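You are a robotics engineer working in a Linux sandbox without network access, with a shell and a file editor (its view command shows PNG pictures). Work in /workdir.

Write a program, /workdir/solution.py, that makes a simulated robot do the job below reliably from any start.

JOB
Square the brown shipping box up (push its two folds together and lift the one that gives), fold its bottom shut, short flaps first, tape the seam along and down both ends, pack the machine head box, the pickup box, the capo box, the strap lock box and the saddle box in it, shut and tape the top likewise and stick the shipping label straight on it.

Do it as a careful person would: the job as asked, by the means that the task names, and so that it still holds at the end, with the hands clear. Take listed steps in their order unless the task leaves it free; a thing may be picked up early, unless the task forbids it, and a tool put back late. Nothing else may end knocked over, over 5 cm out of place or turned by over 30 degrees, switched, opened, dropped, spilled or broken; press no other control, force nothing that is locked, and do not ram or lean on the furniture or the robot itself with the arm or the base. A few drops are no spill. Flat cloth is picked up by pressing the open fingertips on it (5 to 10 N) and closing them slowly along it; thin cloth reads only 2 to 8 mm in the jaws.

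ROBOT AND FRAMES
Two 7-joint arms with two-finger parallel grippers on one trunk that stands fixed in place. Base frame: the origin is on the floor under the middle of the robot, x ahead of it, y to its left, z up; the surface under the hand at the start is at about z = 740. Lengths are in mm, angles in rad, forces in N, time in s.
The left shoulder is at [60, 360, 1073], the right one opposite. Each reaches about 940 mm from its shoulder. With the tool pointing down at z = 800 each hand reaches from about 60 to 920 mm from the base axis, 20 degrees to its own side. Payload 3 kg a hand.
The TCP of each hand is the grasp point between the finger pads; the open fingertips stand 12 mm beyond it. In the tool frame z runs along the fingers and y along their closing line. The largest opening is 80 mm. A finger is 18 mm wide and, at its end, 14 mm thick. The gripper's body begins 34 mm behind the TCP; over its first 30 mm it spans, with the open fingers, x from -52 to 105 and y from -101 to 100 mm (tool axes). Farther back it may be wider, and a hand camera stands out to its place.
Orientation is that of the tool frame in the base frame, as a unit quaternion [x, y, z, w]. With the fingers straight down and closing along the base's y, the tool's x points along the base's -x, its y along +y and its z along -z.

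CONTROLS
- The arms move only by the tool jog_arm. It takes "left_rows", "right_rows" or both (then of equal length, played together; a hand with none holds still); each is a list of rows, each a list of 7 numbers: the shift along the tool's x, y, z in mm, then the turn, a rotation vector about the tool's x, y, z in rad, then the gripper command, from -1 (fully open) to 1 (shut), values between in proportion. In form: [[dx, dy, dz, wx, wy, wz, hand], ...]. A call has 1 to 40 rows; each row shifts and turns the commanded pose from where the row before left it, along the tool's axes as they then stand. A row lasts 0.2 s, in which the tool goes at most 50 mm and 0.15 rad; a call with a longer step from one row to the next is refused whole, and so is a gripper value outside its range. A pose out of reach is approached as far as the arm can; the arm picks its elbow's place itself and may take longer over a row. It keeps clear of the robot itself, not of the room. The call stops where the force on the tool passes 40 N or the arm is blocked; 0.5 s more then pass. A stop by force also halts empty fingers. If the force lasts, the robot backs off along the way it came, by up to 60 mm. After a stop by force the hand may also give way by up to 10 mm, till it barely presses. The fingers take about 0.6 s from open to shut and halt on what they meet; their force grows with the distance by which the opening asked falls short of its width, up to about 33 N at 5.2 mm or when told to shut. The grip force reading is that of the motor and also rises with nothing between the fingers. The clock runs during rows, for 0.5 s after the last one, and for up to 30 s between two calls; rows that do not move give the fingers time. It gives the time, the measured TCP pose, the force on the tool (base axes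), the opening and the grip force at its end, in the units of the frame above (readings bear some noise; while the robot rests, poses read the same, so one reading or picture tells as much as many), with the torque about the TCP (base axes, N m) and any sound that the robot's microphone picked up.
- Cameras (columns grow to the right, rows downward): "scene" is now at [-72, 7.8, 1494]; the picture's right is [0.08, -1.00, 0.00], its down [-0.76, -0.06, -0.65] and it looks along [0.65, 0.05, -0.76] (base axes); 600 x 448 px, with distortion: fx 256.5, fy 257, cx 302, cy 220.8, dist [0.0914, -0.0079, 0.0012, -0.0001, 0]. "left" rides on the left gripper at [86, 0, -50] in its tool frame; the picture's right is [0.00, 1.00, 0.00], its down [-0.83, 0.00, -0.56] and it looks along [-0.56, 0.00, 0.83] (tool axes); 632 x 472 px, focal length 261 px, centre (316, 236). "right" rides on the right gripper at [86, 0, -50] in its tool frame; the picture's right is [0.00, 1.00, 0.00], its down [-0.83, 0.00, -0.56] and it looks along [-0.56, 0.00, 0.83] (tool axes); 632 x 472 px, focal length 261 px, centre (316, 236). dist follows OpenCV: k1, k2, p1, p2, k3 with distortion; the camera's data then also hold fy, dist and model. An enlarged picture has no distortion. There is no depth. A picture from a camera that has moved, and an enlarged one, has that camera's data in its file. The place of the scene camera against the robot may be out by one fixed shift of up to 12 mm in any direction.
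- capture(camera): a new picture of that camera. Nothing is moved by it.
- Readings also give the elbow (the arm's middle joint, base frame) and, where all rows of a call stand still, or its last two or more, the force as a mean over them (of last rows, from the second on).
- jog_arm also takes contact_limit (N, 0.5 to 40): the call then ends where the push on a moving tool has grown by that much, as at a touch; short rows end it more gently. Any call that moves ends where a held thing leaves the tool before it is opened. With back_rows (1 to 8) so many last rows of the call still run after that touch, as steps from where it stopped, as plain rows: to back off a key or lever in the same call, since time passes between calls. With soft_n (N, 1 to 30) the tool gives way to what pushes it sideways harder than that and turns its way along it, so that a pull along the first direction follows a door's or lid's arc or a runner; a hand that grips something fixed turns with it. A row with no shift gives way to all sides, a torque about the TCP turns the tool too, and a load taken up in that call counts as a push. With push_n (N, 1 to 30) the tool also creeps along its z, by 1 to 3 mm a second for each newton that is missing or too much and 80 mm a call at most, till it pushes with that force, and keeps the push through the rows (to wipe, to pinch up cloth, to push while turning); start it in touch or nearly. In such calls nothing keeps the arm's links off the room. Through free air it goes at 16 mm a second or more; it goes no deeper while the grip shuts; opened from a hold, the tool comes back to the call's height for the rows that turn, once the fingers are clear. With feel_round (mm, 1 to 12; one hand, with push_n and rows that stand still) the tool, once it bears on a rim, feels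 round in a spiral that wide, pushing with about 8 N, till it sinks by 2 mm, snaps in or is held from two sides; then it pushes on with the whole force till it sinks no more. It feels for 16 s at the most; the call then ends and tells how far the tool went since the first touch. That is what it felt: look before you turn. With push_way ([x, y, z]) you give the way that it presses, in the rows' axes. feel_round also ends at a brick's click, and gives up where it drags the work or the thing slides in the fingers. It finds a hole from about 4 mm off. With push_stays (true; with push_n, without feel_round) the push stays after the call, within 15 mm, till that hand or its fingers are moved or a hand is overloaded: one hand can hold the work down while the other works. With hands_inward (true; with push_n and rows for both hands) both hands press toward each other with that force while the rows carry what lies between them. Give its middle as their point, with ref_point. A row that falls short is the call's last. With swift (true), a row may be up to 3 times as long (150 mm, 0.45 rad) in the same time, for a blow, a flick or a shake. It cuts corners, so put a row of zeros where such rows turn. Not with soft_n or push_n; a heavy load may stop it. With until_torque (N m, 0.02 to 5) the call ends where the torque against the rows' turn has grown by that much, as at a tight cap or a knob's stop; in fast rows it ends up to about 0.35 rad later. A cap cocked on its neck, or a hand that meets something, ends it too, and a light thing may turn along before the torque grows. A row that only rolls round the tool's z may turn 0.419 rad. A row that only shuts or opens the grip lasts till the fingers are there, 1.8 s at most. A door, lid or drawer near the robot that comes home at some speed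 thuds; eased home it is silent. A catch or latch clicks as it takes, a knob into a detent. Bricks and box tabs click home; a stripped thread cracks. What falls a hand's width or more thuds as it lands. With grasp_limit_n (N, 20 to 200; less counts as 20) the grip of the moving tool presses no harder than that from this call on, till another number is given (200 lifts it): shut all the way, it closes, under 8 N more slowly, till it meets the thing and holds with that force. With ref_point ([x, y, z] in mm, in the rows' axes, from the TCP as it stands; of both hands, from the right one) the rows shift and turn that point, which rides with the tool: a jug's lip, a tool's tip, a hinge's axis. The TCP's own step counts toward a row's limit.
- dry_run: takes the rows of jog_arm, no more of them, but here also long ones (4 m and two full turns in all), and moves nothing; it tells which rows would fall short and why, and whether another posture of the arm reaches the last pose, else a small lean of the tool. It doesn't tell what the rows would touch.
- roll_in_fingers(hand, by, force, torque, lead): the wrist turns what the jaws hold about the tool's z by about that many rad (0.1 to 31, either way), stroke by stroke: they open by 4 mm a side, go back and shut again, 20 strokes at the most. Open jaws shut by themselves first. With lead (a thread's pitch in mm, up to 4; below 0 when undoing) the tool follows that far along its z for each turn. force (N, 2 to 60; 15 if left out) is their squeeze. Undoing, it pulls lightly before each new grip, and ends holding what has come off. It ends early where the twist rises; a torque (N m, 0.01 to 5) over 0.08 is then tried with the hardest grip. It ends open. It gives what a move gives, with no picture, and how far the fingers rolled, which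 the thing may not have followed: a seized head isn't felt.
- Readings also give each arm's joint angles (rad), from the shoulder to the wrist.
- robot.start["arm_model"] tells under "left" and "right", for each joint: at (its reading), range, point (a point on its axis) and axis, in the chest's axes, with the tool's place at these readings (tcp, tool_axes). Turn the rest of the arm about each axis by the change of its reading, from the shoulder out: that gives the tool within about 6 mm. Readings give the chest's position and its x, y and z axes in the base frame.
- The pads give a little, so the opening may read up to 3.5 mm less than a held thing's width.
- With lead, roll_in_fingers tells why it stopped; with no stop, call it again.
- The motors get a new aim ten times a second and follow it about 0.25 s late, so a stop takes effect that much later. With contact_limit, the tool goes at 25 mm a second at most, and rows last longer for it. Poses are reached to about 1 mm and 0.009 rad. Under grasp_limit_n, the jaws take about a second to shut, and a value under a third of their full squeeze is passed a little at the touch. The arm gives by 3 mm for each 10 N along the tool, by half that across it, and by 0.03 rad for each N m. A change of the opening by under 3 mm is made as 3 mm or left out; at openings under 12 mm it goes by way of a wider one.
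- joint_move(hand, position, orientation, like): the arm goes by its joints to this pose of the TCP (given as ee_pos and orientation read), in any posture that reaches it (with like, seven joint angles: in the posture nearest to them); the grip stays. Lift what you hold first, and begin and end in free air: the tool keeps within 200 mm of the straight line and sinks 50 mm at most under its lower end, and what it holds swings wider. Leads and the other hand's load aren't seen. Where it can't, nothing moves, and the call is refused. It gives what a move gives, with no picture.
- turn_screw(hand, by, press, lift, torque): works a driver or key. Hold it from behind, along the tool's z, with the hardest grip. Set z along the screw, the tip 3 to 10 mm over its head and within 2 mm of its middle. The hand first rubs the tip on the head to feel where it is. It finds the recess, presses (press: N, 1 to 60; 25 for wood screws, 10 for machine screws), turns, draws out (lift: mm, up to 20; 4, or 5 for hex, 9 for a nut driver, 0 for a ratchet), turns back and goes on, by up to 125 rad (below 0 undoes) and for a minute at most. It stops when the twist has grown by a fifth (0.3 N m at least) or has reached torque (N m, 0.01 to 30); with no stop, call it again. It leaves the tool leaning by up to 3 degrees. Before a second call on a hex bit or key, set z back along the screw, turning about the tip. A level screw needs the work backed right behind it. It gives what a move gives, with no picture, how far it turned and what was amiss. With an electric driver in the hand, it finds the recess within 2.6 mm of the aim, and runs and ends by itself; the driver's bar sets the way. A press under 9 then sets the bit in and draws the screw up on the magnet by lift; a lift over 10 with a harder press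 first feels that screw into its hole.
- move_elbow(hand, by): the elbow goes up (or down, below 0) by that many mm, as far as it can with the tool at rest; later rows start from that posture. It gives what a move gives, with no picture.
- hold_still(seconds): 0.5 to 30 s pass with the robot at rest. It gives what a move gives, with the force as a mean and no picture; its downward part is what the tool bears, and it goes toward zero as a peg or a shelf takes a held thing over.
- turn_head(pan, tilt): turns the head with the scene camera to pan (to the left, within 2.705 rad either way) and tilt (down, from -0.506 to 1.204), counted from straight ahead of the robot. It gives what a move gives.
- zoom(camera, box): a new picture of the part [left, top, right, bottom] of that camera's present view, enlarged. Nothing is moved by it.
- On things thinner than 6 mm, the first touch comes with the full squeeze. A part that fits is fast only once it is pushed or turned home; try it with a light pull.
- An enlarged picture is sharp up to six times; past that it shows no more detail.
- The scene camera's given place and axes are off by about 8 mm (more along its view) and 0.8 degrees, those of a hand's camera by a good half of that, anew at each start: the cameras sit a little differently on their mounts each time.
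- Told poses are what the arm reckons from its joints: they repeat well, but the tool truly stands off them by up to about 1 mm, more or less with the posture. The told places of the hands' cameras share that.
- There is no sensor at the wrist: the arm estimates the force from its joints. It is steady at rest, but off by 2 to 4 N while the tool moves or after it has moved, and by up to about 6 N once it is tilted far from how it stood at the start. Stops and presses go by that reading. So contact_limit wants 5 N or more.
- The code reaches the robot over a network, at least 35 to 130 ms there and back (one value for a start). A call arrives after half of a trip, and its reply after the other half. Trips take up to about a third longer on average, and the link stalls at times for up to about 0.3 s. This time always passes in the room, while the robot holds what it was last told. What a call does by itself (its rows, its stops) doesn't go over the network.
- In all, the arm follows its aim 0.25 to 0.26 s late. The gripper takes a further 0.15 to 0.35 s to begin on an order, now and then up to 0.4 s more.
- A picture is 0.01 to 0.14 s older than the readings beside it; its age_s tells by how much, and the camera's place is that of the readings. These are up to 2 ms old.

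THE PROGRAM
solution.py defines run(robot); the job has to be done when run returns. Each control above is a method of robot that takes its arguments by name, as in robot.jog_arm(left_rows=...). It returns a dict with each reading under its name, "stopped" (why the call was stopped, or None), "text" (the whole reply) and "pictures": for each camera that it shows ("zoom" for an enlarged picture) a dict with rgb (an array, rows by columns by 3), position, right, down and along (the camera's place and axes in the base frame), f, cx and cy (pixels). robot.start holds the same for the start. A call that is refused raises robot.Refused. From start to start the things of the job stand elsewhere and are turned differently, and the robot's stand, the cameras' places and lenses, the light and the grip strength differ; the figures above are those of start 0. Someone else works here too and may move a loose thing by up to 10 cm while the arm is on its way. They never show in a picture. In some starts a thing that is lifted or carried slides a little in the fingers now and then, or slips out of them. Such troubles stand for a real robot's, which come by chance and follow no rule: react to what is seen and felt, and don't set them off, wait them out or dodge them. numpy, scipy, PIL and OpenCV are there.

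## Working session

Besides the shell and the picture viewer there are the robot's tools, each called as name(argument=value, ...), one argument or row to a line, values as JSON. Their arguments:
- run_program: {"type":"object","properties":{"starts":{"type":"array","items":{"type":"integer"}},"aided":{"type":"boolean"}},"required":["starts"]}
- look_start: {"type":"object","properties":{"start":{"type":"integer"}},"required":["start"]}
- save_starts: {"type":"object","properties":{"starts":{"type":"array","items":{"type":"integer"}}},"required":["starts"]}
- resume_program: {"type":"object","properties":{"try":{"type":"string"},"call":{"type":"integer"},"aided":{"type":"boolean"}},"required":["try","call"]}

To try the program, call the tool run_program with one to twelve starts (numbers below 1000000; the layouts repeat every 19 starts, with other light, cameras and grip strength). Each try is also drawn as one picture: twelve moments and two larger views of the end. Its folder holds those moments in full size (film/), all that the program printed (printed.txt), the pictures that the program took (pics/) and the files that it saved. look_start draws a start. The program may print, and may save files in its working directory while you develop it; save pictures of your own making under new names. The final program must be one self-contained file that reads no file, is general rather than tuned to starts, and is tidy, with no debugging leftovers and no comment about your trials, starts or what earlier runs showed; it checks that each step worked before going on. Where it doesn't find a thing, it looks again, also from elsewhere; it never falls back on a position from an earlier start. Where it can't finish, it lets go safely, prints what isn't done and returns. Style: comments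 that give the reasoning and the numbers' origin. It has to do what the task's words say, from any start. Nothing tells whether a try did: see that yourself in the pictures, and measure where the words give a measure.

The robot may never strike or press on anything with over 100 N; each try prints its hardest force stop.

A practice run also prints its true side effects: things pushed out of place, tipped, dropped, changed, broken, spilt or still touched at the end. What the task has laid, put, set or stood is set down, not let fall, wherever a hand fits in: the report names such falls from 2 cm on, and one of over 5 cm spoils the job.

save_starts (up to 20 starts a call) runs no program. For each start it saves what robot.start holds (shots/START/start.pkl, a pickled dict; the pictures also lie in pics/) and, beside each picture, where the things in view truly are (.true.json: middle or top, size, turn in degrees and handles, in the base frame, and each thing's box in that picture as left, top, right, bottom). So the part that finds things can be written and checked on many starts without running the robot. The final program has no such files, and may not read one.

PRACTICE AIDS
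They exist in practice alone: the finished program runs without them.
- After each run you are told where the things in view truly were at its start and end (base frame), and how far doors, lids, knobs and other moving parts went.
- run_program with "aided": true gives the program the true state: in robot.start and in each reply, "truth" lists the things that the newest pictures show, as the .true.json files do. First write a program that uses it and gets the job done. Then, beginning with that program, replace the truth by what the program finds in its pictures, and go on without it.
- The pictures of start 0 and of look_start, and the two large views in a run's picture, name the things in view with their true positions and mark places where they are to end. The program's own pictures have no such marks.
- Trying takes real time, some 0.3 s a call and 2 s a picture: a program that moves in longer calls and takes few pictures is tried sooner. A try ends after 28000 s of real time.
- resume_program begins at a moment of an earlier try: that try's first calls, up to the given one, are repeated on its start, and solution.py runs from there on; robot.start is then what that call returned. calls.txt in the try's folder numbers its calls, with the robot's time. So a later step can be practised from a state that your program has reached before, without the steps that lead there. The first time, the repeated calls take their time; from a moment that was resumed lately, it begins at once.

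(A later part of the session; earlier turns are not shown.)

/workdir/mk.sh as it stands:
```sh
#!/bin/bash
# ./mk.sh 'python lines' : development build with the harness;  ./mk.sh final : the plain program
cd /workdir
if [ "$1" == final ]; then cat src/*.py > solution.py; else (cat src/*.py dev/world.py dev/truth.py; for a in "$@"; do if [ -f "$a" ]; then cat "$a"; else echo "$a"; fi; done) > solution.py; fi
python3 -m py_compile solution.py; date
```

```bash
cd /workdir && cat src/f_moves.py && cat src/d_things.py
```

```text
# ---------------------------------------------------------------- the hands' paths
# Each function gives a plan in the frame of the thing that is worked on. Its first phase is where
# the hands wait in free air while the thing is looked at once more.

TIP_EDGE = np.array([-FINGER_HALF_WIDTH, 0, TIP])   # the fingertips' edge on the side away from the camera
END, SIDE = HALF_LONG + BOARD, HALF_SHORT + BOARD    # the outer faces of the carton's walls


def both(pairs):
    return {"left": [pair[0] for pair in pairs], "right": [pair[1] for pair in pairs]}


def squaring(offset):
    """Pushes the flat carton's folds together and lifts the right one; offset is along the folds.

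    The left fingers lean outwards so that their fold cannot climb, the right ones inwards so that
    theirs does. The pushes are overlaps: the arms give, and 15 mm in all make the 17 N that open it.
    """
    def pair(shear, left_push, right_push, up=0.0, shift=0.0):
        lean = np.interp(shear, [40, 90], [10, 40])
        # The upright carton is as high as the left wrist, so that hand leans further out and rises as it opens.
        out, lift = np.interp(shear, [45, 75], [6, 10]), np.interp(shear, [62, 80], [0, 10])
        # The rising wall meets the corners of that hand's block, and the carton shifts.
        block = [43 * slope(out) + back * slope(90 + out) + lift * Z for back in (57, 94)]
        gap = max(0, BOARD * sin(shear - 6) - 0.5, *((x * sin(shear) - z * cos(shear) + BOARD) / sin(shear) for x, _, z in block))
        shift = max(shift, gap)
        fold = (np.array([shift + 2 * HALF_LONG - right_push, offset, BOARD + up]) + 2 * HALF_SHORT * slope(shear)
                + BOARD * max(sin(lean), cos(shear - 90 - lean)) * slope(lean))
        return (tool_at((shift - gap + left_push, offset, 3.4 + up + lift), frame(-slope(90 + out), -X), TIP_EDGE),
                tool_at(fold, frame(-slope(90 + lean), slope(lean)), TIP_EDGE - 7 * Z))

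    start = [(2, -2), (2, 0), (2, 2), (2, 4), (3, 4), (4, 4), (5, 4), (6, 4), (6, 6), (6, 8), (6, 9), (6, 9)]
    rise = [(a, np.interp(a, [6, 20, 45], [9, 3, 1.5])) for a in [*range(8, 20, 2), *range(20, 102, 3)]]
    # While the right finger bears down on it, the carton cannot slide back: it does so as it gets flat.
    back = [pair(a, 0, np.interp(a, [35, 45, 101], [-8, -1, -2]), shift=np.interp(a, [36, 65], [0, 42]))
            for a in range(96, 34, -4)]
    return [both([pair(2, -6, -6, 110)]), both([pair(2, -6, -6, 45)]), both([pair(2, -6, -6)]),
            both([pair(a, push, push) for a, push in start + rise]),
            both(back + [(shifted(back[-1][0], 120 * Z), shifted(back[-1][1], 60 * Z + 20 * X))])]


def standing_up(shear, nearer, pitch, yaw, side):
    """Takes the lying carton by its upper long flap and stands it on its top flaps, where it lay or a little nearer.

    The hand is pitched where its body, 100 to either side, would otherwise meet the bench.
    """
    high = BOARD + 2 * HALF_SHORT * sin(shear)
    start = np.array([HALF_LONG + 2 * HALF_SHORT * cos(shear), -WALL / 2, high])
    end = np.array([HALF_LONG + 2 * HALF_SHORT * cos(shear), HALF_SHORT * sin(shear) - nearer, BOTTOM_RIM + 0.5])
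    # 20 mm deep on the flap, and towards the carton's centre of mass.
    grip = (np.array([-58 * cos(shear), 20 - FLAP, BOARD / 2]), rot(Z, yaw) @ frame(Y, side * X))

    def held(crease, angle):
        return compose((crease, rot(X, -angle)), grip)

    turned = []
    for angle in steps(pitch, 90, 12):
        share = (angle - pitch) / (90 - pitch)
        crease = start + (end - start) * share
        crease[2] = BOTTOM_RIM * sin(angle) + high * cos(angle) + 10   # the lowest edge just clears the bench
        turned.append(held(crease, angle))
    grasp, stood = held(start - 0.6 * pitch * Z, pitch), held(end, 90)
    before = shifted(grasp, -55 * rot(Z, yaw) @ Y)
    return [{"right": poses} for poses in ([before], [grasp], turned, [stood], [shifted(stood, 55 * Z)])]


def overbending(rim, shear, beyond, goal, sides):
    """Holds the standing carton by both short flaps, racks it past square and sets it down square.

    The creases spring back by about half of what they were bent, so only that makes them rest square.
    """
    def pair(pose, angle, up):
        along = rot(Z, angle) @ X
        return [compose(pose, (end * (HALF_LONG * X + BOARD / 2 * np.cross(along, Z))
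                               + (rim - BOARD + FLAP - 22 + up) * Z, frame(-Z, end * side * along)))
                for end, side in zip((-1, 1), sides)]

    racked = [pair(ORIGIN, angle, 6) for angle in steps(shear, beyond, 20)]
    racked += [pair(between(ORIGIN, goal, share), beyond + (90 - beyond) * share, 6) for share in steps(0, 1, 0.25)]
    return [both([pair(ORIGIN, shear, 90)]), both([pair(ORIGIN, shear, 0)]), both(racked),
            both([pair(goal, 90, 0)]), both([pair(goal, 90, 70)])]


def on_flap(crease, out, angle, along, off=BOARD):
    """A point of a flap folded in by angle: along from its crease, and off its inner face."""
    return crease + along * (cos(angle) * Z - sin(angle) * out) + off * (cos(angle) * out + sin(angle) * Z)


def end_grip(rim, angle, side, back=0.0):
    """The right hand on the end of the near long flap, its fingers along the crease."""
    crease = np.array([HALF_LONG - 13, -HALF_SHORT, rim])
    way = on_flap(0, -Y, angle, 1, 0)
    R = frame(-cos(15) * X - sin(15) * way, side * way)
    return on_flap(crease, -Y, angle, 55, BOARD / 2) - back * R[:, 2], R


FIRST_BEND = 33


def folding_short(rim, side):
    """Folds both short flaps, then the near long one over them.

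    The carton is too light to stand against a crease, so one hand always holds it: the left grips its
    flap while the right folds the other, whose body then stands before the long flaps' ends as a stop.
    The left flap is first bent in, as far as the other can pass the hand: between the long flaps it keeps
    the walls from racking under the push.
    """
    left_crease, right_crease = (np.array([end * HALF_LONG, 0, rim - BOARD]) for end in (-1, 1))
    # At this lean the left hand fits between the upright long flaps and leaves the near one room to fold.
    leaning = frame(-sin(24) * Y - cos(24) * Z, -Y)

    def left(x, height):
        return tool_at((x, 4, rim + height), leaning, TIP_EDGE)

    def hook(angle):   # with the inner face of one open finger
        x, _, z = on_flap(left_crease, -X, angle, 72)
        return left(x + 40, z - rim)

    def push(angle, off=BOARD):
        # The fingertips only have friction when about square to the flap. They push high up on it, but at
        # most 32 in from the crease, or the hand's body meets the long flaps.
        R = frame(-slope(np.clip(angle, 6, 20)), side * Z)
        point = on_flap(right_crease, X, angle, min(80, 32 / max(sin(angle), 0.1)), off)
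        return tool_at(point, R, [-side * FINGER_HALF_WIDTH, 0, TIP])

    held = left(-HALF_LONG - BOARD / 2, 52)
    return [{"left": [shifted(held, 98 * Z)], "right": [push(0, 60)]},
            {"left": [held], "right": [push(0, 12)]},
            {"left": [compose((left_crease, rot(Y, angle)), shifted(held, -left_crease)) for angle in steps(0, FIRST_BEND, 6)]},
            {"right": [push(angle) for angle in steps(0, 92, 6)]},
            {"left": [hook(angle) for angle in steps(8, 48, 8)] + [left(-2, 20), left(0, -3)]},
            {"right": [shifted(push(92), 12 * Z), shifted(push(92), 30 * Z + 75 * X), end_grip(rim, 0, side, 55)]},
            {"right": [end_grip(rim, 0, side)]},
            {"right": [end_grip(rim, angle, side) for angle in steps(0, 58, 8)]},
            {"left": [left(0, 140)]}]


def holder(rim, x, y, height, outward=-X, lean=30):
    """The left hand's open fingers on the shut flaps; it leans outward, away from the other hand."""
    R = frame(-sin(lean) * outward - cos(lean) * Z, outward)
    return tool_at((x, y, rim + BOARD + height), R, TIP_EDGE * [-1, 1, 1])


def folding_long(rim, side):
    """Hooks the far long flap while the right hand holds the near one, then presses both flat.

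    The pads bear little twist, so this is done close to the holding hand. Left alone, the flaps
    spring back about half way.
    """
    def at(y, height):
        return holder(rim, 56, y, height, lean=15)

    def hook(angle, off=BOARD, up=0.0):
        _, y, z = on_flap(np.array([0, HALF_SHORT, -BOARD]), Y, angle, 75, off)
        return at(y - 40, z + up)

    return [Afresh(left=[hook(0, 16, 50)]), {"left": [hook(0, 16)]},
            {"left": [hook(angle) for angle in steps(0, 46, 8)] + [at(0, 26)]},
            {"right": [end_grip(rim, 58, side, 55)]},
            {"left": [at(0, 8), at(0, -6)]}, {"left": [at(0, 90)]}]


def holding(rim):
    """Holds both long flaps down near the end where the taping finishes; the camera hangs beyond them.

    The arm gives by 0.4 mm for each N, so the hand bears down with about 22 N.
    """
    return [{"left": [holder(rim, -66, 0, height) for height in heights]} for heights in ([90], [10, -9])]


def holding_aside(rim, x, lean):
    """Once the tape has caught both flaps, the left hand holds the carton from the far side of the gun's way."""
    return [Afresh(left=[holder(rim, x, 100, 60, Y, lean)]), {"left": [holder(rim, x, 66, h, Y, lean) for h in (10, -9)]}]


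# The hand on the gun's handle, 4 mm clear of the roll. The pads alone cannot bear the gun's nose; at
# this pitch the handle's end comes to lie under the hand's block.
GUN_GRIP = (np.array([-184.0, 33.0, -4.0]), rot(Y, -26) @ frame(-Z, X))
SAGGED_GRIP = compose(inverse((np.array([1.5, 0, 5.0]), rot(Y, -2.0))), GUN_GRIP)   # as measured once it is lifted
GUN_BALLS = ((0, 0, 0, 30), (-105.5, 59, 0, 62), (-46, 25, 0, 38), (-236, 33, 0, 20), (-281, 33, 0, 20))
HANDLE_WIDTH = 22.0
PRISING = 3.6   # degrees that the handle has turned for each mm by which it prises the jaws open: the pads bear over 15 mm


NEAR_RAKE, FAR_RAKE, CUT_RAKE = 28, -76, -39
# The leaflet shows the tape half of the way down the end walls. It is pressed on at these depths; the roller
# sinks by a few mm more as the jaws give.
TAPE_STOPS = (10, 29, 47)
# The tape sticks from about 4 N on. These overlaps make 7 N on a wall, or as much as the jaws bear, and 10 N on the top.
NEAR_GIVE, TOP_GIVE, FAR_GIVE = 11.0, 4.0, 8.0


def taping(rim, grip):
    """Runs the gun up the carton's right end, along the seam and down its left end, and cuts the tape.

    The roller goes round the edges with a few mm to spare, as it would jam on the boards' steps.
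    rake is the nose's lead over the handle.
    """
    high = rim + BOARD

    def gun(point, rake):
        return compose((np.array(point), rot(Y, rake) @ np.column_stack([-Z, X, -Y])), grip)

    def edge(end, angle, out, rake):
        return gun([end * END, 0, high] + (ROLLER + out) * slope(angle), rake)

    def wall(end, down, out, rake):
        return gun([end * (END + ROLLER + out), 0, high - down], rake)

    def seam(x, out, rake):
        return gun([x, 0, high + ROLLER + out], rake)

    top, middle, low = TAPE_STOPS
    phases = [[wall(1, low, 40, NEAR_RAKE)],
              [wall(1, low, 6, NEAR_RAKE), wall(1, low, -NEAR_GIVE, NEAR_RAKE)],
              *([wall(1, down, -NEAR_GIVE, NEAR_RAKE)] for down in (middle, top)),
              [edge(1, 20, -3, 23), edge(1, 45, 2, 16), edge(1, 70, 4, 10), edge(1, 90, 4, 5), seam(END - 14, 4, -4)],
              [seam(END - 60, -TOP_GIVE, -4)],
              [seam(0, -TOP_GIVE, -20), seam(15 - END, -TOP_GIVE, -35), seam(4 - END, -TOP_GIVE, -40)],
              [edge(-1, 110, 0, -46), edge(-1, 135, 2, 0.8 * FAR_RAKE), edge(-1, 160, 2, 0.9 * FAR_RAKE),
               wall(-1, 5, 0, FAR_RAKE), wall(-1, top, -FAR_GIVE, FAR_RAKE)],
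              *([wall(-1, down, -FAR_GIVE, FAR_RAKE)] for down in (middle, low)),
              [wall(-1, low, -7, -50), wall(-1, low, -4, CUT_RAKE)],
              [wall(-1, low, 50, CUT_RAKE)]]
    return [{"right": poses} for poses in phases]


def fetching_gun(grip):
    return [{"right": [shifted(grip, up * Z)]} for up in (130, 40, 0, 140)]


def dragging_gun(goal, along, pitch, side):
    """Drags the gun over the mat to goal, by whatever part of its handle the hand can get at."""
    grip = (np.array([along, 33.0, -2.0]), rot(Y, pitch) @ frame(-Z, side * X))
    there = compose(goal, grip)
    return [{"right": [pose]} for pose in (shifted(grip, 130 * Z), shifted(grip, 40 * Z), grip, there, shifted(there, 130 * Z))]


def flipping(yaw):
    """Clamps the carton's long walls between the open fingertips and turns it end over end.

    The fingertips only have friction within 8 degrees of square to the wall. So they first close pitched,
    at a yaw to the carton at which both arms reach, and it slides into line between them. They then clamp
    as near the open end as the hands' cameras allow, so that the wrists clear the bench when it is over.
    """
    low, high = 109.0, BOTTOM_RIM + BOARD
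    askew = (SIDE + 56 * abs(sin(yaw))) / cos(yaw) - SIDE   # the open fingertips reach 56 to either side

    def pair(angle, gap, up, pitch=7):
        roll, pitch = rot(Y, angle), pitch * cos(angle) * abs(cos(angle))
        centre = (END * sin(angle) + max(low * cos(angle), (low - high) * cos(angle)) + up) * Z
        return [compose(spot((0, 0, 0), yaw),
                        tool_at(centre + out * (SIDE + gap + FINGER_HALF_WIDTH * abs(sin(pitch))),
                                roll @ frame(-cos(pitch) * out - sin(pitch) * Z, -Z), TIP * Z)) for out in (Y, -Y)]

    return [both([pair(0, askew + 22, 70, 25)]), both([pair(0, askew + 10, 20, 25)]),
            both([pair(0, -1.5, 20, 25), pair(0, 5, 20, 25)]), both([pair(0, 5, 0)]), both([pair(0, -5, 0)]),
            both([pair(angle, -5, 14) for angle in steps(0, 180, 8)]), both([pair(180, -5, -1)]),
            both([pair(180, 10, -1), pair(180, 22, 50)])]


def goods_grip(box, side, pitch=0.0):
    """The hand across a small box's width, towards the end that will face the carton's wall.

    In the carton the hand has to keep 28 off the seam. So it takes a large box 45 from that end, and a small
    one 16 off its middle, which then lies on the pile whichever way round the hand is. The TCP is level with
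    the box's top: only so shallow a grip keeps the wrist above the carton's flaps.
    """
    length, _, height, _ = box
    return (np.array([-side * (length / 2 - 45 if length > 90 else 16), 0, height - abs(pitch) / 8]),
            rot(Y, pitch) @ frame(-Z, side * X))


def goods_jaws(box):
    return min(80, box.width + 30)


def picking(hand, grip, yaw=0.0):
    """Comes down on a small box, or sets it down. At a yaw, the box only swings partly into line."""
    p, R = grip[0], rot(Z, yaw) @ grip[1]
    return [{hand: [(p + by, R)]} for by in (70 * Z - 40 * R[:, 2], 30 * Z, 0 * Z, 60 * Z)]


def stowing(box, hand, end, floor, side, lean):
    """Lowers a small box into the carton: onto the pile in the middle, or towards one end (end = +-1).

    The hand only fits in with its body along the seam, and then has 11 mm of play that way, and more as
    it leans. So it leans to set a box down off the middle, leans the other way to get the shut fingers
    behind it, and shoves it to the end by opening them.
    """
    _, width, height, _ = box

    def at(lean, z, x=None):
        x = np.sign(lean) * (11 if end else -6) + 0.75 * lean if x is None else x
        return np.array([x, -28 * side, z]), frame(-slope(90 + lean), side * Y)

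    down = floor + height * cos(lean) + width / 2 * abs(sin(lean))
    above = TOP_RIM + FLAP + height + 20
    phases = [[at(lean, z)] for z in (above, down + 12, down)]
    if end:
        over, low, back = floor + height + TIP + 12, floor + height + 3, lean - end * 22
        phases += [[at(lean, over), at(0, over), at(back, over)],
                   [at(back, low + 2), at(0, low, -end * 11)], [at(0, low, end * 5)]]
    return [{hand: poses} for poses in phases + [[at(0 if end else lean, above)]]]


def fingertips(point, pitch, way=X, side=1):
    """The hand pointing along way, pitched down, with its fingers one over the other."""
    return tool_at(point, frame(cos(pitch) * way - sin(pitch) * Z, side * np.cross(Z, way)), TIP * Z)


PEELING_JAWS = (40, 24, 12, 0)


def peeling(side):
    """Lifts the label's free end on the lower finger, pinches it and peels it up and forward off the feeder.

    At 60 degrees the hand's body clears the bench. The finger meets the end 13 from its tip and then follows
    the end's arc, for a push would only shove the label back. The jaws shut in stages, with that finger
    staying on the arc, and at last 5 above it: the glue may have lifted more of the label than its end.
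    """
    def under(angle, jaws, up=0.0):
        end = (STRIP - LABEL_HALF[0]) * X - STRIP * slope(-angle) + up * Z
        return fingertips(end + 13 * slope(-60) + jaws / 2 * slope(30), 60, side=side)

    wide, half, narrow, shut = PEELING_JAWS
    before, pinched = shifted(under(0, wide), -50 * X), under(60, shut, 5)
    phases = ([shifted(before, 70 * Z)], [before, shifted(before, 42 * X)],
              [under(angle, wide) for angle in (0, 0, 12, 25)], [under(45, half)], [under(60, narrow)], [pinched],
              [shifted(pinched, x * X + z * Z) for x, z in ((13, 18), (46, 72), (46, 132))])
    return [{"right": poses} for poses in phases]


# As on the leaflet, the label lies lengthwise on the near flap; here it keeps 13 from the edge.
LABEL_PLACE = np.array([0, -30, TOP_RIM + BOARD])


def laying(side, lean):
    """Sets the hanging label's far edge on the carton and lowers it strip by strip, drawing back to the right.

    The glue holds on to the lower finger, so the left hand pins the far strip while the right one leaves.
    """
    def held(angles, pitch, up=0.0):
        bend = LABEL_PLACE - LABEL_HALF[0] * X + (0.4 + up) * Z + sum(STRIP * slope(a) for a in angles)
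        return fingertips(bend + 13 * slope(pitch), pitch, -X, side)

    def pin(height, back=0.0):
        return holder(TOP_RIM, -46 - back, LABEL_PLACE[1], height, lean=lean)

    hanging = (56, 59, 60)
    laid = [held(hanging, 50), held((52, 42, 30), 55), held((45, 25, 0), 60), held((30, 0, 0), 62), held((14, 0, 0), 65)]
    return [{"left": [pin(70, 110)], "right": [held(hanging, 50, 70)]}, {"right": [held(hanging, 50, 8)]}, {"right": laid},
            {"left": [pin(40, 25), pin(10), pin(-5)]},
            {"right": [shifted(laid[-1], by) for by in (8 * X - 3 * Z, 35 * X + 3 * Z, 60 * X + 70 * Z)]},
            {"left": [pin(70)]}]


def dabbing(side):
    """Brings the open fingertips above each strip of the label, and then just short of it."""
    def at(strip, up):
        return tool_at(LABEL_PLACE + strip * STRIP * X + up * Z, frame(-Z, side * X), TIP * Z)

    dabs = [at(strip, up) for strip in (-1.5, -0.5, 0.5, 1.5) for up in (12, 4)]
    return [{"right": [pose]} for pose in (at(-1.5, 70), *dabs, at(1.5, 70))]


# ---------------------------------------------------------------- the things and their measures

# The carton, measured in close pictures. Its creases lie on the inner faces. Its frame stands on the
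# bench under its middle, x along the seam. The short flaps' creases are one board lower than the long ones'.
BOARD, FLAP, WALL = 3.6, 86.0, 101.0
HALF_LONG, HALF_SHORT = 115.0, 86.0
BOTTOM_RIM = FLAP + WALL   # height of the long flaps' creases while it stands bottom up, on its top flaps
TOP_RIM = BOARD + WALL     # and once it stands on its shut bottom
# Fold angles of the two short and the two long flaps at one end: upright, taped down, and sprung back.
OPEN, SHUT, AJAR = (0, 0, 0, 0), (90, 90, 90, 90), (87, 87, 42, 42)
FLAT = 2.4                 # the angle between its walls as it lies at first
CARTON, TAPE_GUN, SHIPPING_LABEL, FEEDER, LEAFLET, BENCH = "carton", "tape gun", "label", "feeder", "leaflet", "bench"

# The blue mat on the bench, about its middle. A wall runs along its left edge and one along its back,
# a wooden rim along its front, and loose guitar parts lie to its right.
MAT_HALF = np.array([384.0, 495.0])
MAT = [Solid((0, 0, -0.1), (*MAT_HALF, 0.1), "mat"),
       Solid((-MAT_HALF[0] - 100, 0, -1), (100, 700, 0.5), "brown", vague=True),
       Solid((0, MAT_HALF[1] + 18, 150), (MAT_HALF[0], 10, 150), "white", vague=True),
       Solid((MAT_HALF[0] + 50, 0, 500), (50, 900, 500)), Solid((0, -MAT_HALF[1] - 245, 25), (MAT_HALF[0], 200, 25))]


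class SmallBox(namedtuple("SmallBox", "length width height colour")):
    """One of the boxes to be packed. Its frame lies under its middle, x along its length."""

    def solids(self):
        colour = self.colour + " white grey"   # it has a white label, which is grey in shadow
        return [Solid((0, 0, self.height / 2), np.divide(self[:3], 2), colour)]

    def tipped(self, angle):
        """At 90 it lies on a long side; the sizes in between let a fit find its way from one to the other."""
        change = (self.width - self.height) * angle / 90
        return self._replace(width=self.width - change, height=self.height + change)


# In the order of the task.
GOODS = {"machine head box": SmallBox(110, 50, 38, "green"), "pickup box": SmallBox(96, 48, 36, "blue"),
         "capo box": SmallBox(90, 40, 28, "red"), "strap lock box": SmallBox(70, 42, 30, "yellow"),
         "saddle box": SmallBox(80, 44, 25, "purple")}

# The tape gun lies on its side. Its frame: the middle of the roller, x from the handle to the nose, z up.
ROLLER, GUN_HALF = 12.0, 29.0
BLADE = np.array([-10.5, 25.5, 0.0])
GUN = [Solid((-105.5, 59.5, 0), (54, 54, 24), "orange brown", round=True),
       Solid((-105.5, 59.5, 0), (38, 38, 24.5), "red", round=True),
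       Solid((-229.5, 33, 0), (64.3, 9.7, 14.5), "red"),
       Solid((0, 0, 0), (ROLLER, ROLLER, 25), "black", round=True, vague=True),
       Solid((-85, 30, -22), (85, 35, 7))]

# The label lies on its feeder. Its frame: its middle, x from the end that juts out to the other one.
# It bends at every quarter of its length; the first bend is at the feeder's edge.
LABEL_HALF, STRIP, FEEDER_HEIGHT = np.array([57.0, 46.0]), 28.5, 75.0
LABEL, LOOSE_LABEL = ([Solid((0, 0, 0), (*LABEL_HALF, 0.2), "white"),
                       Solid((30, 0, -FEEDER_HEIGHT / 2 - 1), (53.5, 59, FEEDER_HEIGHT / 2 - 1), "black", vague=loose)]
                      for loose in (False, True))   # once touched, it may have slid along the feeder

# The leaflet is an A3 board that leans back on a prop. Its frame: the middle of its foot, y to the back.
# It is white before a white wall: only its lowest part stands out, against the mat before it and beside it.
LEANING = rot(X, -27)
LEAFLET_BOARD = [Solid(LEANING @ [0, 2, 35], (210, 2, 35), "white", LEANING),
                 Solid(LEANING @ [0, 2, 183.5], (210, 2, 113.5), "white", LEANING, vague=True),
                 Solid(LEANING @ [0, 22, 190], (218, 28, 115), None, LEANING),
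                 Solid((0, -14, 0), (210, 8, 0.1), "mat", vague=True),
                 *[Solid((x, 40, 0), (10, 40, 0.1), "mat", vague=True) for x in (-235, 235)]]


def carton_solids(shear=90.0, upper=OPEN, lower=OPEN):
    """The carton's twelve boards about its middle, z along its walls; shear is the angle between those."""
    across = rot(Z, shear) @ X
    solids = []
    for along, half, to_wall, high, kind in ((across, HALF_SHORT, HALF_LONG * X, WALL / 2 - BOARD, 0),
                                             (X, HALF_LONG, HALF_SHORT * across, WALL / 2, 1)):
        for k, side in enumerate((-1, 1), 2 * kind):
            out = np.cross(Z, along) * side * (1 if kind else -1)
            middle = side * to_wall
            solids.append(Solid(middle + BOARD / 2 * out, (half, BOARD / 2, high), "brown", frame(Z, along)))
            for end, angle in ((1, upper[k]), (-1, lower[k])):
                way = end * cos(angle) * Z - sin(angle) * out
                face = cos(angle) * out + end * sin(angle) * Z
                solids.append(Solid(middle + end * high * Z + FLAP / 2 * way + BOARD / 2 * face,
                                    (half - BOARD, BOARD / 2, FLAP / 2), "brown", frame(way, along)))
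    return solids


def moved(solids, pose):
    return [Solid(place(pose, s.pose[0]), s.half, s.colour, pose[1] @ s.pose[1], s.round, s.vague) for s in solids]


def lying_carton(shear):
    """The carton on a long wall. The frame is under the left fold's middle, x towards the right fold."""
    middle = np.array([HALF_LONG + HALF_SHORT * cos(shear), 0, BOARD + HALF_SHORT * sin(shear)])
    solids = moved(carton_solids(shear), (middle, rot(X, 90)))
    for solid in solids[3:9]:   # the two lower walls, with their flaps, lie in the upper ones' black shadow
        solid.vague = shear < 12
    return solids


def standing_carton(rim, shear=90.0, upper=OPEN):
    """The carton on one end: on its open top flaps, or on its shut bottom."""
    return moved(carton_solids(shear, upper, OPEN if rim == BOTTOM_RIM else SHUT), spot((rim - WALL / 2) * Z))


# What is sought on the bench, the large things first, and by how much each may be turned. The flat
# carton lies with its folds to the left and the right; a small box is the same when turned half round.
THINGS = {CARTON: (lying_carton(FLAT), 45), LEAFLET: (LEAFLET_BOARD, 22), TAPE_GUN: (GUN, 180),
          SHIPPING_LABEL: (LABEL, 180), **{name: (box.solids(), 90) for name, box in GOODS.items()}}
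```

```bash
cd /workdir && cat src/c_rig.py && cat dev/truth.py
```

```text
# ---------------------------------------------------------------- driving the robot

ROW_STEP, ROW_TURN = 45.0, 0.14   # a little under the limits of a row
GENTLY = 3.5                      # the step at which a hand lands; at 12 the arm's swing alone strikes with 40 N
PARKED = {"left": np.array([0.1, -1.1, 0.0, 2.65, 0.0, 1.55, 0.1]),
          "right": np.array([-0.5, -1.1, 0.0, 2.65, 0.0, 1.55, -0.5])}


class Rig:
    """Moves the hands along poses in the base frame and keeps the latest readings."""

    def __init__(self, robot):
        self.robot, self.reply = robot, robot.start
        self.room = Room()
        self.planner = Planner(robot.start, self.room)
        # Rows count from the commanded pose, which under load is not the measured one.
        self.aim = {hand: self.pose(hand) for hand in HANDS}
        self.jaws = {hand: self.opening(hand) for hand in HANDS}
        self.heard = ""   # the sounds since a step last began to listen

    def pose(self, hand):
        return (np.array(self.reply[hand + "_ee_pos"], float),
                Rotation.from_quat(self.reply[hand + "_orientation"]).as_matrix())

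    def force(self, hand):
        return np.array(self.reply[hand + "_contact_force"], float)

    def opening(self, hand):
        return float(self.reply[hand + "_grip_width"])

    def joints(self):
        return {hand: np.array(self.reply[hand + "_joint angles"], float) for hand in HANDS}

    def play(self, rows, **options):
        """Plays rows {hand: rows}, 40 to a call; returns why it stopped, or None."""
        for i in range(0, len(next(iter(rows.values()))), 40):
            self.reply = self.robot.jog_arm(**{hand + "_rows": r[i:i + 40] for hand, r in rows.items()}, **options)
            self.heard += self.reply.get("heard", "")
            if self.reply["stopped"]:
                break
        return self.reply["stopped"]

    def move(self, paths, step=ROW_STEP, turn=ROW_TURN, last=None, jaws=None, may_stop=False, **options):
        """Takes the hands through waypoints {hand: poses}, opened to jaws {hand: mm}.

        step and turn are the most for one row, which lasts 0.2 s; last is the step on the last leg.
        """
        self.jaws.update(jaws or {})
        dense, _ = densify({hand: [self.aim[hand]] + p for hand, p in paths.items()}, step, turn, last)
        rows = {}
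        for hand, poses in dense.items():
            self.planner.guard(hand, self.joints()[hand], poses)
            grip = float(np.clip(1 - self.jaws[hand] / 40, -1, 1))
            rows[hand] = [[*map(float, a[1].T @ (b[0] - a[0])), *map(float, turn_between(a[1], b[1])), grip]
                          for a, b in zip([self.aim[hand]] + poses, poses)]
        stopped = self.play(rows, **options)
        for hand, poses in dense.items():
            off = np.linalg.norm(poses[-1][0] - self.pose(hand)[0])
            askew = np.linalg.norm(turn_between(poses[-1][1], self.pose(hand)[1]))
            if not stopped and (off > 20 or askew > 0.15):   # more than the arm gives under 40 N
                stopped = f"the {hand} hand fell short by {off:.0f} mm and {askew:.2f} rad"
        for hand, poses in dense.items():
            self.aim[hand] = self.pose(hand) if stopped else poses[-1]
            self.planner.arms[hand].opening = self.opening(hand)
        if stopped and not may_stop:
            raise Failed(stopped)
        return stopped

    def grip(self, jaws, **options):
        """Sets the openings {hand: mm} with the tools at rest, and waits for the fingers."""
        self.move({hand: [self.aim[hand]] * 3 for hand in jaws}, jaws=jaws, may_stop=True, **options)

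    def take(self, widths, squeeze=200):
        """Shuts the hands on things {hand: width}; tells whether each holds something that wide."""
        self.grip({hand: 0 for hand in widths}, grasp_limit_n=squeeze)
        return all(self.holds(hand, width) for hand, width in widths.items())

    def holds(self, hand, width):
        # The pads give by up to 3.5 mm; empty jaws read nothing.
        return max(width - 5, 0.6) < self.opening(hand) < width + 4

    def press(self, hand, way, force, most):
        """Edges a hand along a way until it pushes with that force; returns how far it went.

        The force is estimated from the joints and is only steady at rest, with an offset that depends
        on the last move. So it is read between steps, against its value after the first of them.
        """
        start, gone, idle = self.aim[hand], 1.5, None
        while gone <= most:
            self.move({hand: [shifted(start, gone * way)] * 2})
            idle = self.force(hand) if idle is None else idle
            missing = force - (idle - self.force(hand)) @ way
            if missing < 0.1 * force:
                return gone
            gone += float(np.clip(0.35 * missing, 1.5, 3.0))   # the arm gives by 0.3 mm or more for each N
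        raise Failed(f"the {hand} hand met nothing to press on")

    def back_off(self, hand, holding):
        """Gets a hand clear of whatever it is at: an empty one opens and draws back, then it rises."""
        for stroke in range(6):
            centres, radii, link = self.planner.arms[hand].balls(self.joints()[hand][None])
            if self.room.gaps(centres[:, link > 4], radii[link > 4]).min() > ARM_GAP:
                break
            first = stroke == 0 and not holding
            with suppress(Failed):
                if first:
                    self.grip({hand: min(80, self.opening(hand) + 20)})
                way = -self.aim[hand][1][:, 2] if first else Z
                self.move({hand: [shifted(self.aim[hand], 45 * way)]}, step=15, may_stop=True)

    def leg(self, hand, q, pose=None, splits=2):
        """One joint move to the posture q; a move that the robot refuses is tried in halves."""
        p, R = pose or self.planner.arms[hand].pose(q)
        try:
            self.reply = self.robot.joint_move(hand=hand, position=p.tolist(), like=q.tolist(),
                                               orientation=Rotation.from_matrix(R).as_quat().tolist())
        except self.robot.Refused:
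            return (splits > 0 and self.leg(hand, (self.joints()[hand] + q) / 2, None, splits - 1)
                    and self.leg(hand, q, pose, splits - 1))
        self.aim[hand] = self.pose(hand) if self.reply["stopped"] else (p, R)
        if self.reply["stopped"]:
            raise Failed(self.reply["stopped"])
        return True

    def swing(self, hand, goal, pose=None):
        """Goes by the joints, through free air, into the posture goal, which reaches pose; tells whether it could."""
        for attempt in range(5):
            way = self.planner.way(hand, self.joints(), goal, direct=attempt == 0)
            if way is None:
                break
            chain = [self.joints()[hand]]
            for q in way:   # short legs, so that the robot's own way is the one that was checked
                chain += list(np.linspace(chain[-1], q, 2 + int(np.abs(q - chain[-1])[:6].max() / 1.0))[1:])
            if all(self.leg(hand, q, pose if q is chain[-1] else None) for q in chain[1:]):
                # The robot leans towards a posture of its own by some 0.1 rad, more than the longest plans allow.
                off = goal - self.joints()[hand]
                if pose and 0.03 < np.abs(off).max() < 0.4 and not self.level_elbow(hand, goal):
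                    self.leg(hand, goal + off, pose, splits=0)   # asked for as much on the other side, it lands nearer
                return True
        return False

    def level_elbow(self, hand, goal):
        """With the tool at rest, takes an elbow to its height in the posture goal, if that way is steep enough to tell."""
        arm = self.planner.arms[hand]
        way = arm.elbow(goal) - arm.elbow(self.joints()[hand])
        steep = abs(way[2]) > max(2, 0.4 * np.linalg.norm(way))
        if steep:
            self.reply = self.robot.move_elbow(hand=hand, by=float(way[2]))
        return steep

    def swing_each(self, goals):
        """Takes the arms to their goals {hand: (posture, pose)}, in that order unless one is in the other's way.

        Returns those that found no way.
        """
        waiting = list(goals)
        while hand := next((hand for hand in waiting if self.swing(hand, *goals[hand])), None):
            waiting.remove(hand)
        return waiting

    def parking(self, hands):
        """The goals that fold idle arms back over their own bases, out of the other's way and the head camera's."""
        return {hand: (PARKED[hand], None) for hand in hands if np.abs(self.joints()[hand] - PARKED[hand]).max() > 0.25}

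    def park(self, hands=HANDS):
        if self.swing_each(self.parking(hands)):
            raise Failed("there is no free way for the arms")

    def select(self, plans, jaws, touch=(), stay=(), ample=0.3):
        """Of the plans {key: phases}, the first that has room to spare, else the roomiest: (reserve, key, postures).

        jaws are the openings that the plans begin with. Hands in stay keep their posture; an arm that
        has no part in a plan is taken as parked.
        """
        best = (-9, None, None)
        for key, phases in plans.items():
            now = {hand: q if hand in stay or hand in chain(phases) else PARKED[hand]
                   for hand, q in self.joints().items()}
            for hand in HANDS:
                self.planner.arms[hand].opening = jaws.get(hand, self.opening(hand))
            start = {**{hand: poses[:1] for hand, poses in phases[0].items()},
                     **{hand: [self.aim[hand]] for hand in stay if hand in chain(phases)}}
            spare, postures = self.planner.choose([start, dict(phases[0]), *phases[1:]], now, touch, stay)
            if spare > best[0]:
                best = (spare, key, postures)
            if spare > ample:
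                break
        for hand in HANDS:
            self.planner.arms[hand].opening = self.opening(hand)
        return best

    def unfit(self, phases):
        """The arms that cannot play a plan from the postures they are in; the left one, till it begins afresh."""
        afresh = next((k for k, phase in enumerate(phases) if k and isinstance(phase, Afresh)), None)
        paths = {hand: [self.aim[hand]] + [pose for phase in part for pose in phase.get(hand, [])]
                 for hand, part in zip(HANDS, (phases[:afresh], phases))}
        return [hand for hand, poses in paths.items() if poses[1:] and self.planner.arms[hand].follow(
            self.joints()[hand][None], densify({hand: poses}, 30, 0.12)[0][hand])[1] < -0.8]

    def set_elbow(self, hand, phases):
        """Raises or lowers an elbow, with the tool at rest, if the arm then has more to spare in a plan."""
        arm, now = self.planner.arms[hand], self.joints()[hand][None]
        poses = densify({hand: [self.aim[hand]] * 2 + chain(phases)[hand]}, 30, 0.12)[0][hand]
        tracks, reserve = arm.follow(now + np.outer([0, -0.2, 0.2, -0.4, 0.4], arm.elbow_way(now, poses[0])), poses)
        if reserve[0] < min(0.5, reserve.max() - 0.2):
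            self.level_elbow(hand, tracks[reserve.argmax(), 0])

    def ready(self, plans, jaws, touch=(), stay=()):
        """Brings the hands to the start of the best plan, in postures that serve for all of it; returns its key."""
        for arm in self.planner.arms.values():
            arm.shunned = np.zeros((0, 7))
        for attempt in range(5):
            _, key, postures = self.select(plans, jaws, touch, stay)
            if postures is None or attempt == 4:
                raise Failed("no posture of the arms serves for the move")
            first, now = plans[key][0], self.joints()
            hands = [hand for hand in HANDS if hand in first and hand not in stay]
            if (self.planner.mutual(postures["left"][None], now["right"][None])
                    < self.planner.mutual(now["left"][None], postures["right"][None])):
                hands.reverse()   # the arm whose goal is not in the other's way goes first
            goals = {**self.parking(hand for hand in HANDS if hand not in (*stay, *chain(plans[key]))),
                     **{hand: (postures[hand], first[hand][0]) for hand in hands}}
            amiss = self.swing_each(goals) or [hand for hand in self.unfit(plans[key]) if hand not in stay]
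            if not amiss:
                break
            for hand in amiss:
                self.planner.arms[hand].shunned = np.vstack([self.planner.arms[hand].shunned, postures[hand]])
        change = {hand: width for hand, width in jaws.items()
                  if hand in hands and abs(width - self.jaws[hand]) > 1}
        if change:
            self.grip(change)
        return key

# ---- development: aided harness
import copy, sys, re
FROM = None      # (run folder, step) to resume from
UNTIL = 99; SKIP = ()
SAVE = True
TRUTH = {}
def tline():
    out = []
    for n, t in TRUTH.items():
        if n == 'brown shipping box': out.append('BOX %s y%s t%s' % (t['centre'], t['yaw'], t['tilt']))
        elif n.startswith('brown shipping box ') and 'now' in t and 'back wall' not in n and abs(t['now']) > 1.5: out.append(''.join(w[0] for w in n.split()[3:]) + ':%g' % t['now'])
    return ' '.join(sorted(out))
REPLAY = None    # (run, call): feed that run's replies up to the call
def run_dir(run): return glob.glob('/workdir/runs/%03d_start%s' % (run if isinstance(run, tuple) else (run, '*')))[0]
def packed(r):
    if isinstance(r, str): return r
    return dict(r, pictures={c: dict(p, rgb=cv2.imencode('.png', np.ascontiguousarray(p['rgb']))[1].tobytes()) for c, p in r.get('pictures', {}).items()})
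def unpack(r):
    if isinstance(r, str): return r
    return dict(r, pictures={c: dict(p, rgb=cv2.imdecode(np.frombuffer(p['rgb'], np.uint8), 1)) for c, p in r.get('pictures', {}).items()})
def read_log(run):
    out = {}
    with open(run_dir(run) + '/log.pkl', 'rb') as f:
        while True:
            try: n, name, r, *_ = pickle.load(f)
            except EOFError: return out
            out[n] = (name, r)
class Spy:
    def __init__(s, robot, n=0): s.robot = robot; s.start = robot.start; s.Refused = robot.Refused; s.n = n; s.last = robot.start; s.log = open('log.pkl', 'wb'); s.old = {n: x for n, x in read_log(REPLAY[0]).items() if n <= REPLAY[1]} if REPLAY else {}
    def __getattr__(s, name):
        f = getattr(s.robot, name)
        def call(**kw):
            if s.n + 1 in s.old:
                was, r = s.old[s.n + 1]; assert was == name, ('replay differs', s.n + 1, was, name); r = unpack(r)
            else:
                try: r = f(**kw)
                except s.Refused as e: r = str(e)
            s.n += 1; pickle.dump((s.n, name, packed(r), kw), s.log); s.log.flush()
            if isinstance(r, str): print('   REFUSED', name, r[:200]); raise s.Refused(r)
            for t in r.get('truth', []): TRUTH[t['name']] = t
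            if 'left_joint angles' in r:
                s.last = r
                extra = [l for l in r['text'].split('\n') if l and not (l.split(':')[0] in r and l.startswith(('left', 'right', 'clock', 'chest', 'head', 'stops so far', 'hardest press')))]
                if extra: print('   NOTE #%d' % s.n, name, [e[:200] for e in extra])
                if name == 'move_elbow': print('   elbow #%d' % s.n, kw, r[kw['hand'] + '_joint angles'], r[kw['hand'] + '_elbow'], r[kw['hand'] + '_contact_force'])
                if name == 'joint_move':
                    d = np.abs(np.array(r[kw['hand'] + '_joint angles']) - kw['like']).max()
                    if d > 0.1: print('   posture off by %.2f' % d)
            return r
        return call
def plain(x):
    if isinstance(x, SmallBox): return {'__box': tuple(x)}
    if isinstance(x, Solid): return {'__solid': dict(x.__dict__)}
    if isinstance(x, Unknown): return {'__unknown': dict(x.__dict__)}
    if isinstance(x, dict): return {k: plain(v) for k, v in x.items()}
    if isinstance(x, (list, tuple)): return type(x)(plain(v) for v in x)
    return x
def rich(x):
    if isinstance(x, dict) and '__box' in x: return SmallBox(*x['__box'])
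    if isinstance(x, dict) and '__unknown' in x: u = Unknown((), ()); u.__dict__.update(x['__unknown']); return u
    if isinstance(x, dict) and '__solid' in x: d = x['__solid']; return Solid(d['pose'][0], d['half'], d['colour'], d['pose'][1], d['round'], d.get('vague', False))
    if isinstance(x, dict): return {k: rich(v) for k, v in x.items()}
    if isinstance(x, (list, tuple)): return type(x)(rich(v) for v in x)
    return x
def true_carton(pose, shear, lying):
    """(pose, shear) of the carton by the truth, in the frame nearest to the expected one"""
    t = TRUTH.get('brown shipping box'); w = TRUTH.get('brown shipping box left wall', {}).get('now'); b = TRUTH.get('brown shipping box back wall', {}).get('now')
    if w is None and b is not None: w = 180 - b
    if t is None: return None
    if lying: return compose(spot([*t['centre'][:2], TABLE], t['yaw']), spot((-115, 0, 0))), w or shear
    h = heading(pose[1][:, 0]); yaw = h + wrap(t['yaw'] - h, 180); R = rot(Z, yaw)
    s = shear if w is None else min((w, 180 - w), key=lambda a: abs(a - shear) + (0 if a == w else 0.01))
    if w is not None and abs(w - 90) < 15: s = w if (t['centre'][2] > 830) else 180 - w
    c = np.array([*t['centre'][:2], TABLE]); d = R @ (HALF_SHORT * rot(Z, s) @ X + BOARD / 2 * Y)
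    return (min((c + d, c - d), key=lambda p: np.linalg.norm(p - pose[0])), R), s
def pack_view(v): return dict(rgb=cv2.imencode('.png', v.raw)[1].tobytes(), pic=v.pic, balls=v.balls, camera=v.camera, error=v.error.values.copy(), mat=v.mat)
_View = View.__init__; SHOWN = []
def view_init(v, camera, picture, error, mat, balls):
    _View(v, camera, picture, error, mat, balls); v.raw = np.ascontiguousarray(picture['rgb']); v.pic = {k: x for k, x in picture.items() if k != 'rgb'}; v.mat = mat
    SHOWN.append(v)
View.__init__ = view_init
def record(sight, kind, name, **more):
    g = sight.rig
    if SAVE: pickle.dump(plain(dict(kind=kind, name=name, views=[pack_view(v) for v in SHOWN], things=dict(sight.things), truth=dict(TRUTH), call=g.robot.n, **more)), open('look_%04d.pkl' % g.robot.n, 'wb'))
def versus(name, pose, solids, shear=None):
    if name == CARTON:
        got = true_carton(pose, shear or JOB.shear, corners(pose, solids)[:, 2].max() < TABLE + 185 and pose[0][2] < TABLE + 1 and abs(corners(ORIGIN, solids).mean(0)[0]) > 50); new = got and got[0]
    else: new = true_pose(name, TRUTH)
    if new is None: return 'no truth'
    c = corners(ORIGIN, solids).mean(0) * [1, 1, 0]
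    return 'ERR %s %.1f' % (local(pose, place(new, c))[:2] - c[:2], wrap(heading(new[1][:, 0]) - heading(pose[1][:, 0]), 180 if name in GOODS else 360))
_look, _held, _survey = Sight.look, Sight.held, Sight.survey
def told_look(s, name, *a, **k):
    before = s.things[name]; TRUTH.clear(); SHOWN.clear(); t0 = time.time(); m = _look(s, name, *a, **k); quiet = sys._getframe(1).f_code.co_name == 'look_round'
    if quiet and (not m or apart(before[0], m.pose())[0] < 6): return m
    record(s, 'look', name, before=before)
    if not m: print('   look #%d %s UNSEEN %s' % (s.rig.robot.n, name, [v.camera for v in SHOWN])); return m
    print('   look #%d %s %s share %.2f of %.0f moved %s %.1f' % (s.rig.robot.n, name, ''.join(v.camera[0] for v in SHOWN), m.share(), m.shown, local(before[0], m.pose()[0])[:2], wrap(heading(m.pose()[1][:, 0]) - heading(before[0][1][:, 0]))),
          m.values[6:] if len(m.values) > 6 else '', versus(name, m.pose(), m.solids(), m.values[6] if len(m.values) == 7 else None), tline() if name == CARTON else '', '%.0fs' % (time.time() - t0))
    return m
def told_held(s, name, hand, solids, grip):
    TRUTH.clear(); SHOWN.clear(); new = _held(s, name, hand, solids, grip); tool = s.rig.pose(hand); pose = compose(tool, inverse(new))
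    record(s, 'held', name, tool=tool, grip=grip, solids=solids); t = TRUTH.get('red tape gun' if name == TAPE_GUN else name); d = compose(grip, inverse(new))
    print('   held #%d' % s.rig.robot.n, name, 'UNSEEN' if new is grip else ('shift %s turn %s' % (d[0], np.degrees(turn_between(np.eye(3), d[1])))), 'ERR %s' % (local(pose, t['centre']) - ([-141.5, 50.5, 0] if name == TAPE_GUN else solids[0].pose[0])) if t else '')
    return new
_fit = fit
def fit(views, models, *a, **k):
    if len(models) > 2: JOB.sight.models = models
    return _fit(views, models, *a, **k)
def told_survey(s):
    JOB.sight.models = []; _survey(s); TRUTH.update(layout_things(LAYOUT))
    say('survey', ' '.join('%s %s (%.2f)' % (m.name[:4], '%d %d %.1f' % (*m.pose()[0][:2], heading(m.pose()[1][:, 0])) if m.name in (BENCH, LEAFLET) else versus(m.name, m.pose(), m.solids())[4:], m.share()) for m in s.models)); del s.models
    print({c: e.values for c, e in s.errors.items()})
Sight.look, Sight.held, Sight.survey = told_look, told_held, told_survey
def which_layout(start):
    m = re.search(r'start(\d+)', os.getcwd())
    if m: return int(m.group(1)) % 19
    return min(range(19), key=lambda n: np.linalg.norm(np.array(pickle.load(open('/workdir/shots/%d/start.pkl' % n, 'rb'))['right_ee_pos']) - start['right_ee_pos']))
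_move = Rig.move; TRACE = [True]; PEEK = [False]
def peek(g, tag=''):
    TRUTH.clear(); g.robot.capture(camera='scene'); print('      peek #%d' % g.robot.n, tag, tline())
def traced(g, paths, *a, **k):
    try: return _move(g, paths, *a, **k)
    finally:
        if TRACE[0]:
            fr = sys._getframe(1); tag = fr.f_code.co_name
            while fr.f_code.co_name in ('grip', 'take', 'press', 'go', 'along_wall', 'ready', '<genexpr>'): fr = fr.f_back
            r = g.reply; src = SOURCE[fr.f_lineno - 1].strip().replace('rig.', '')[:34]
            print('  %4.0f #%d %-34s' % (r['clock'], g.robot.n, src), ' | '.join('%s F%s d%s T%.2f w%.1f' % (h[0], g.force(h), g.pose(h)[0] - g.aim[h][0], np.array(r.get(h + '_torque', [0, 0, 0])) @ JOB.things[CARTON][0][1][:, 1] if CARTON in JOB.things else 0, g.opening(h)) for h in HANDS if h in paths or np.linalg.norm(g.force(h)) > 5))
            if PEEK[0] and tag not in ('press', 'grip'): peek(g)
Rig.move = traced
_select = Rig.select
def told(g, plans, *a, **k):
    r = _select(g, plans, *a, **k)
    if sys._getframe(1).f_code.co_name == 'ready': print('   plan', r[1], '%.1f' % r[0])
    return r
Rig.select = told
SOURCE = open('solution.py').read().split('\n') if os.path.exists('solution.py') else []
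def state(job):
    g = job.rig
    return plain(dict(n=g.robot.n, things=dict(job.things), wall=g.room.wall, front=g.room.front, aim=g.aim, jaws=g.jaws, load={h: g.planner.arms[h].load for h in HANDS}, layout=LAYOUT,
                      job={k: v for k, v in job.__dict__.items() if k not in ('rig', 'sight', 'things', 'room')}, sight={k: v for k, v in job.sight.__dict__.items() if k not in ('rig', 'things', 'job')},
                      start={k: v for k, v in g.robot.start.items() if k != 'truth'}, reply={k: v for k, v in g.reply.items() if k not in ('pictures', 'truth')}))
def say(*a): sys.__stdout__.write(' '.join(map(str, a)) + '\n'); print(*a)
def make(robot):
    global LAYOUT, JOB
    sys.stdout = open('trace.txt', 'w', buffering=1)
    spy = Spy(robot); first = 0
    if FROM:
        st = rich(pickle.load(open(run_dir(FROM[0]) + '/step_%02d.pkl' % FROM[1], 'rb'))); first = FROM[1]; LAYOUT = st['layout']
        spy.start = st['start']; spy.n = st['n']
    else: LAYOUT = which_layout(robot.start)
    JOB = job = Job(spy); g = job.rig
    if FROM:
        job.things.update(st['things']); g.room.wall, g.room.front, g.aim, g.jaws, g.reply = st['wall'], st['front'], st['aim'], st['jaws'], st['reply']
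        for h in HANDS: g.planner.arms[h].load = st['load'][h]; g.planner.arms[h].opening = g.opening(h)
        job.__dict__.update(st['job']); job.sight.__dict__.update(st['sight'])
        if job.gun_place is None: job.gun_place = job.where(TAPE_GUN)
        print('resumed at clock', robot.start.get('clock'), 'saved', g.reply['clock'])
    return job, first
def before(job, i): pass
_print = print
def run(robot):
    global print
    job, first = make(robot); t0 = time.time()
    def print(*a):
        _print(*a)
        if isinstance(a[0], str) and a[0].startswith(('Could not', 'The label')): sys.__stdout__.write('#%d %s\n' % (job.rig.robot.n, a[0][:200]))
    for i, step in enumerate(job.steps()):
        if i < first or i in SKIP: continue
        pickle.dump(state(job), open('step_%02d.pkl' % i, 'wb'))
        if i > UNTIL: break
        print('== step %d at call %d, clock %.0f, real %.0f: %s' % (i, job.rig.robot.n, job.rig.reply['clock'], time.time() - t0, step[0])); before(job, i)
        if not job.do(*step): say('FAILED step', i); break
    peek(job.rig, 'end')
```

```bash
cd /workdir && ./mk.sh
```

```text
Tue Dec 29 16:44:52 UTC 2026
```

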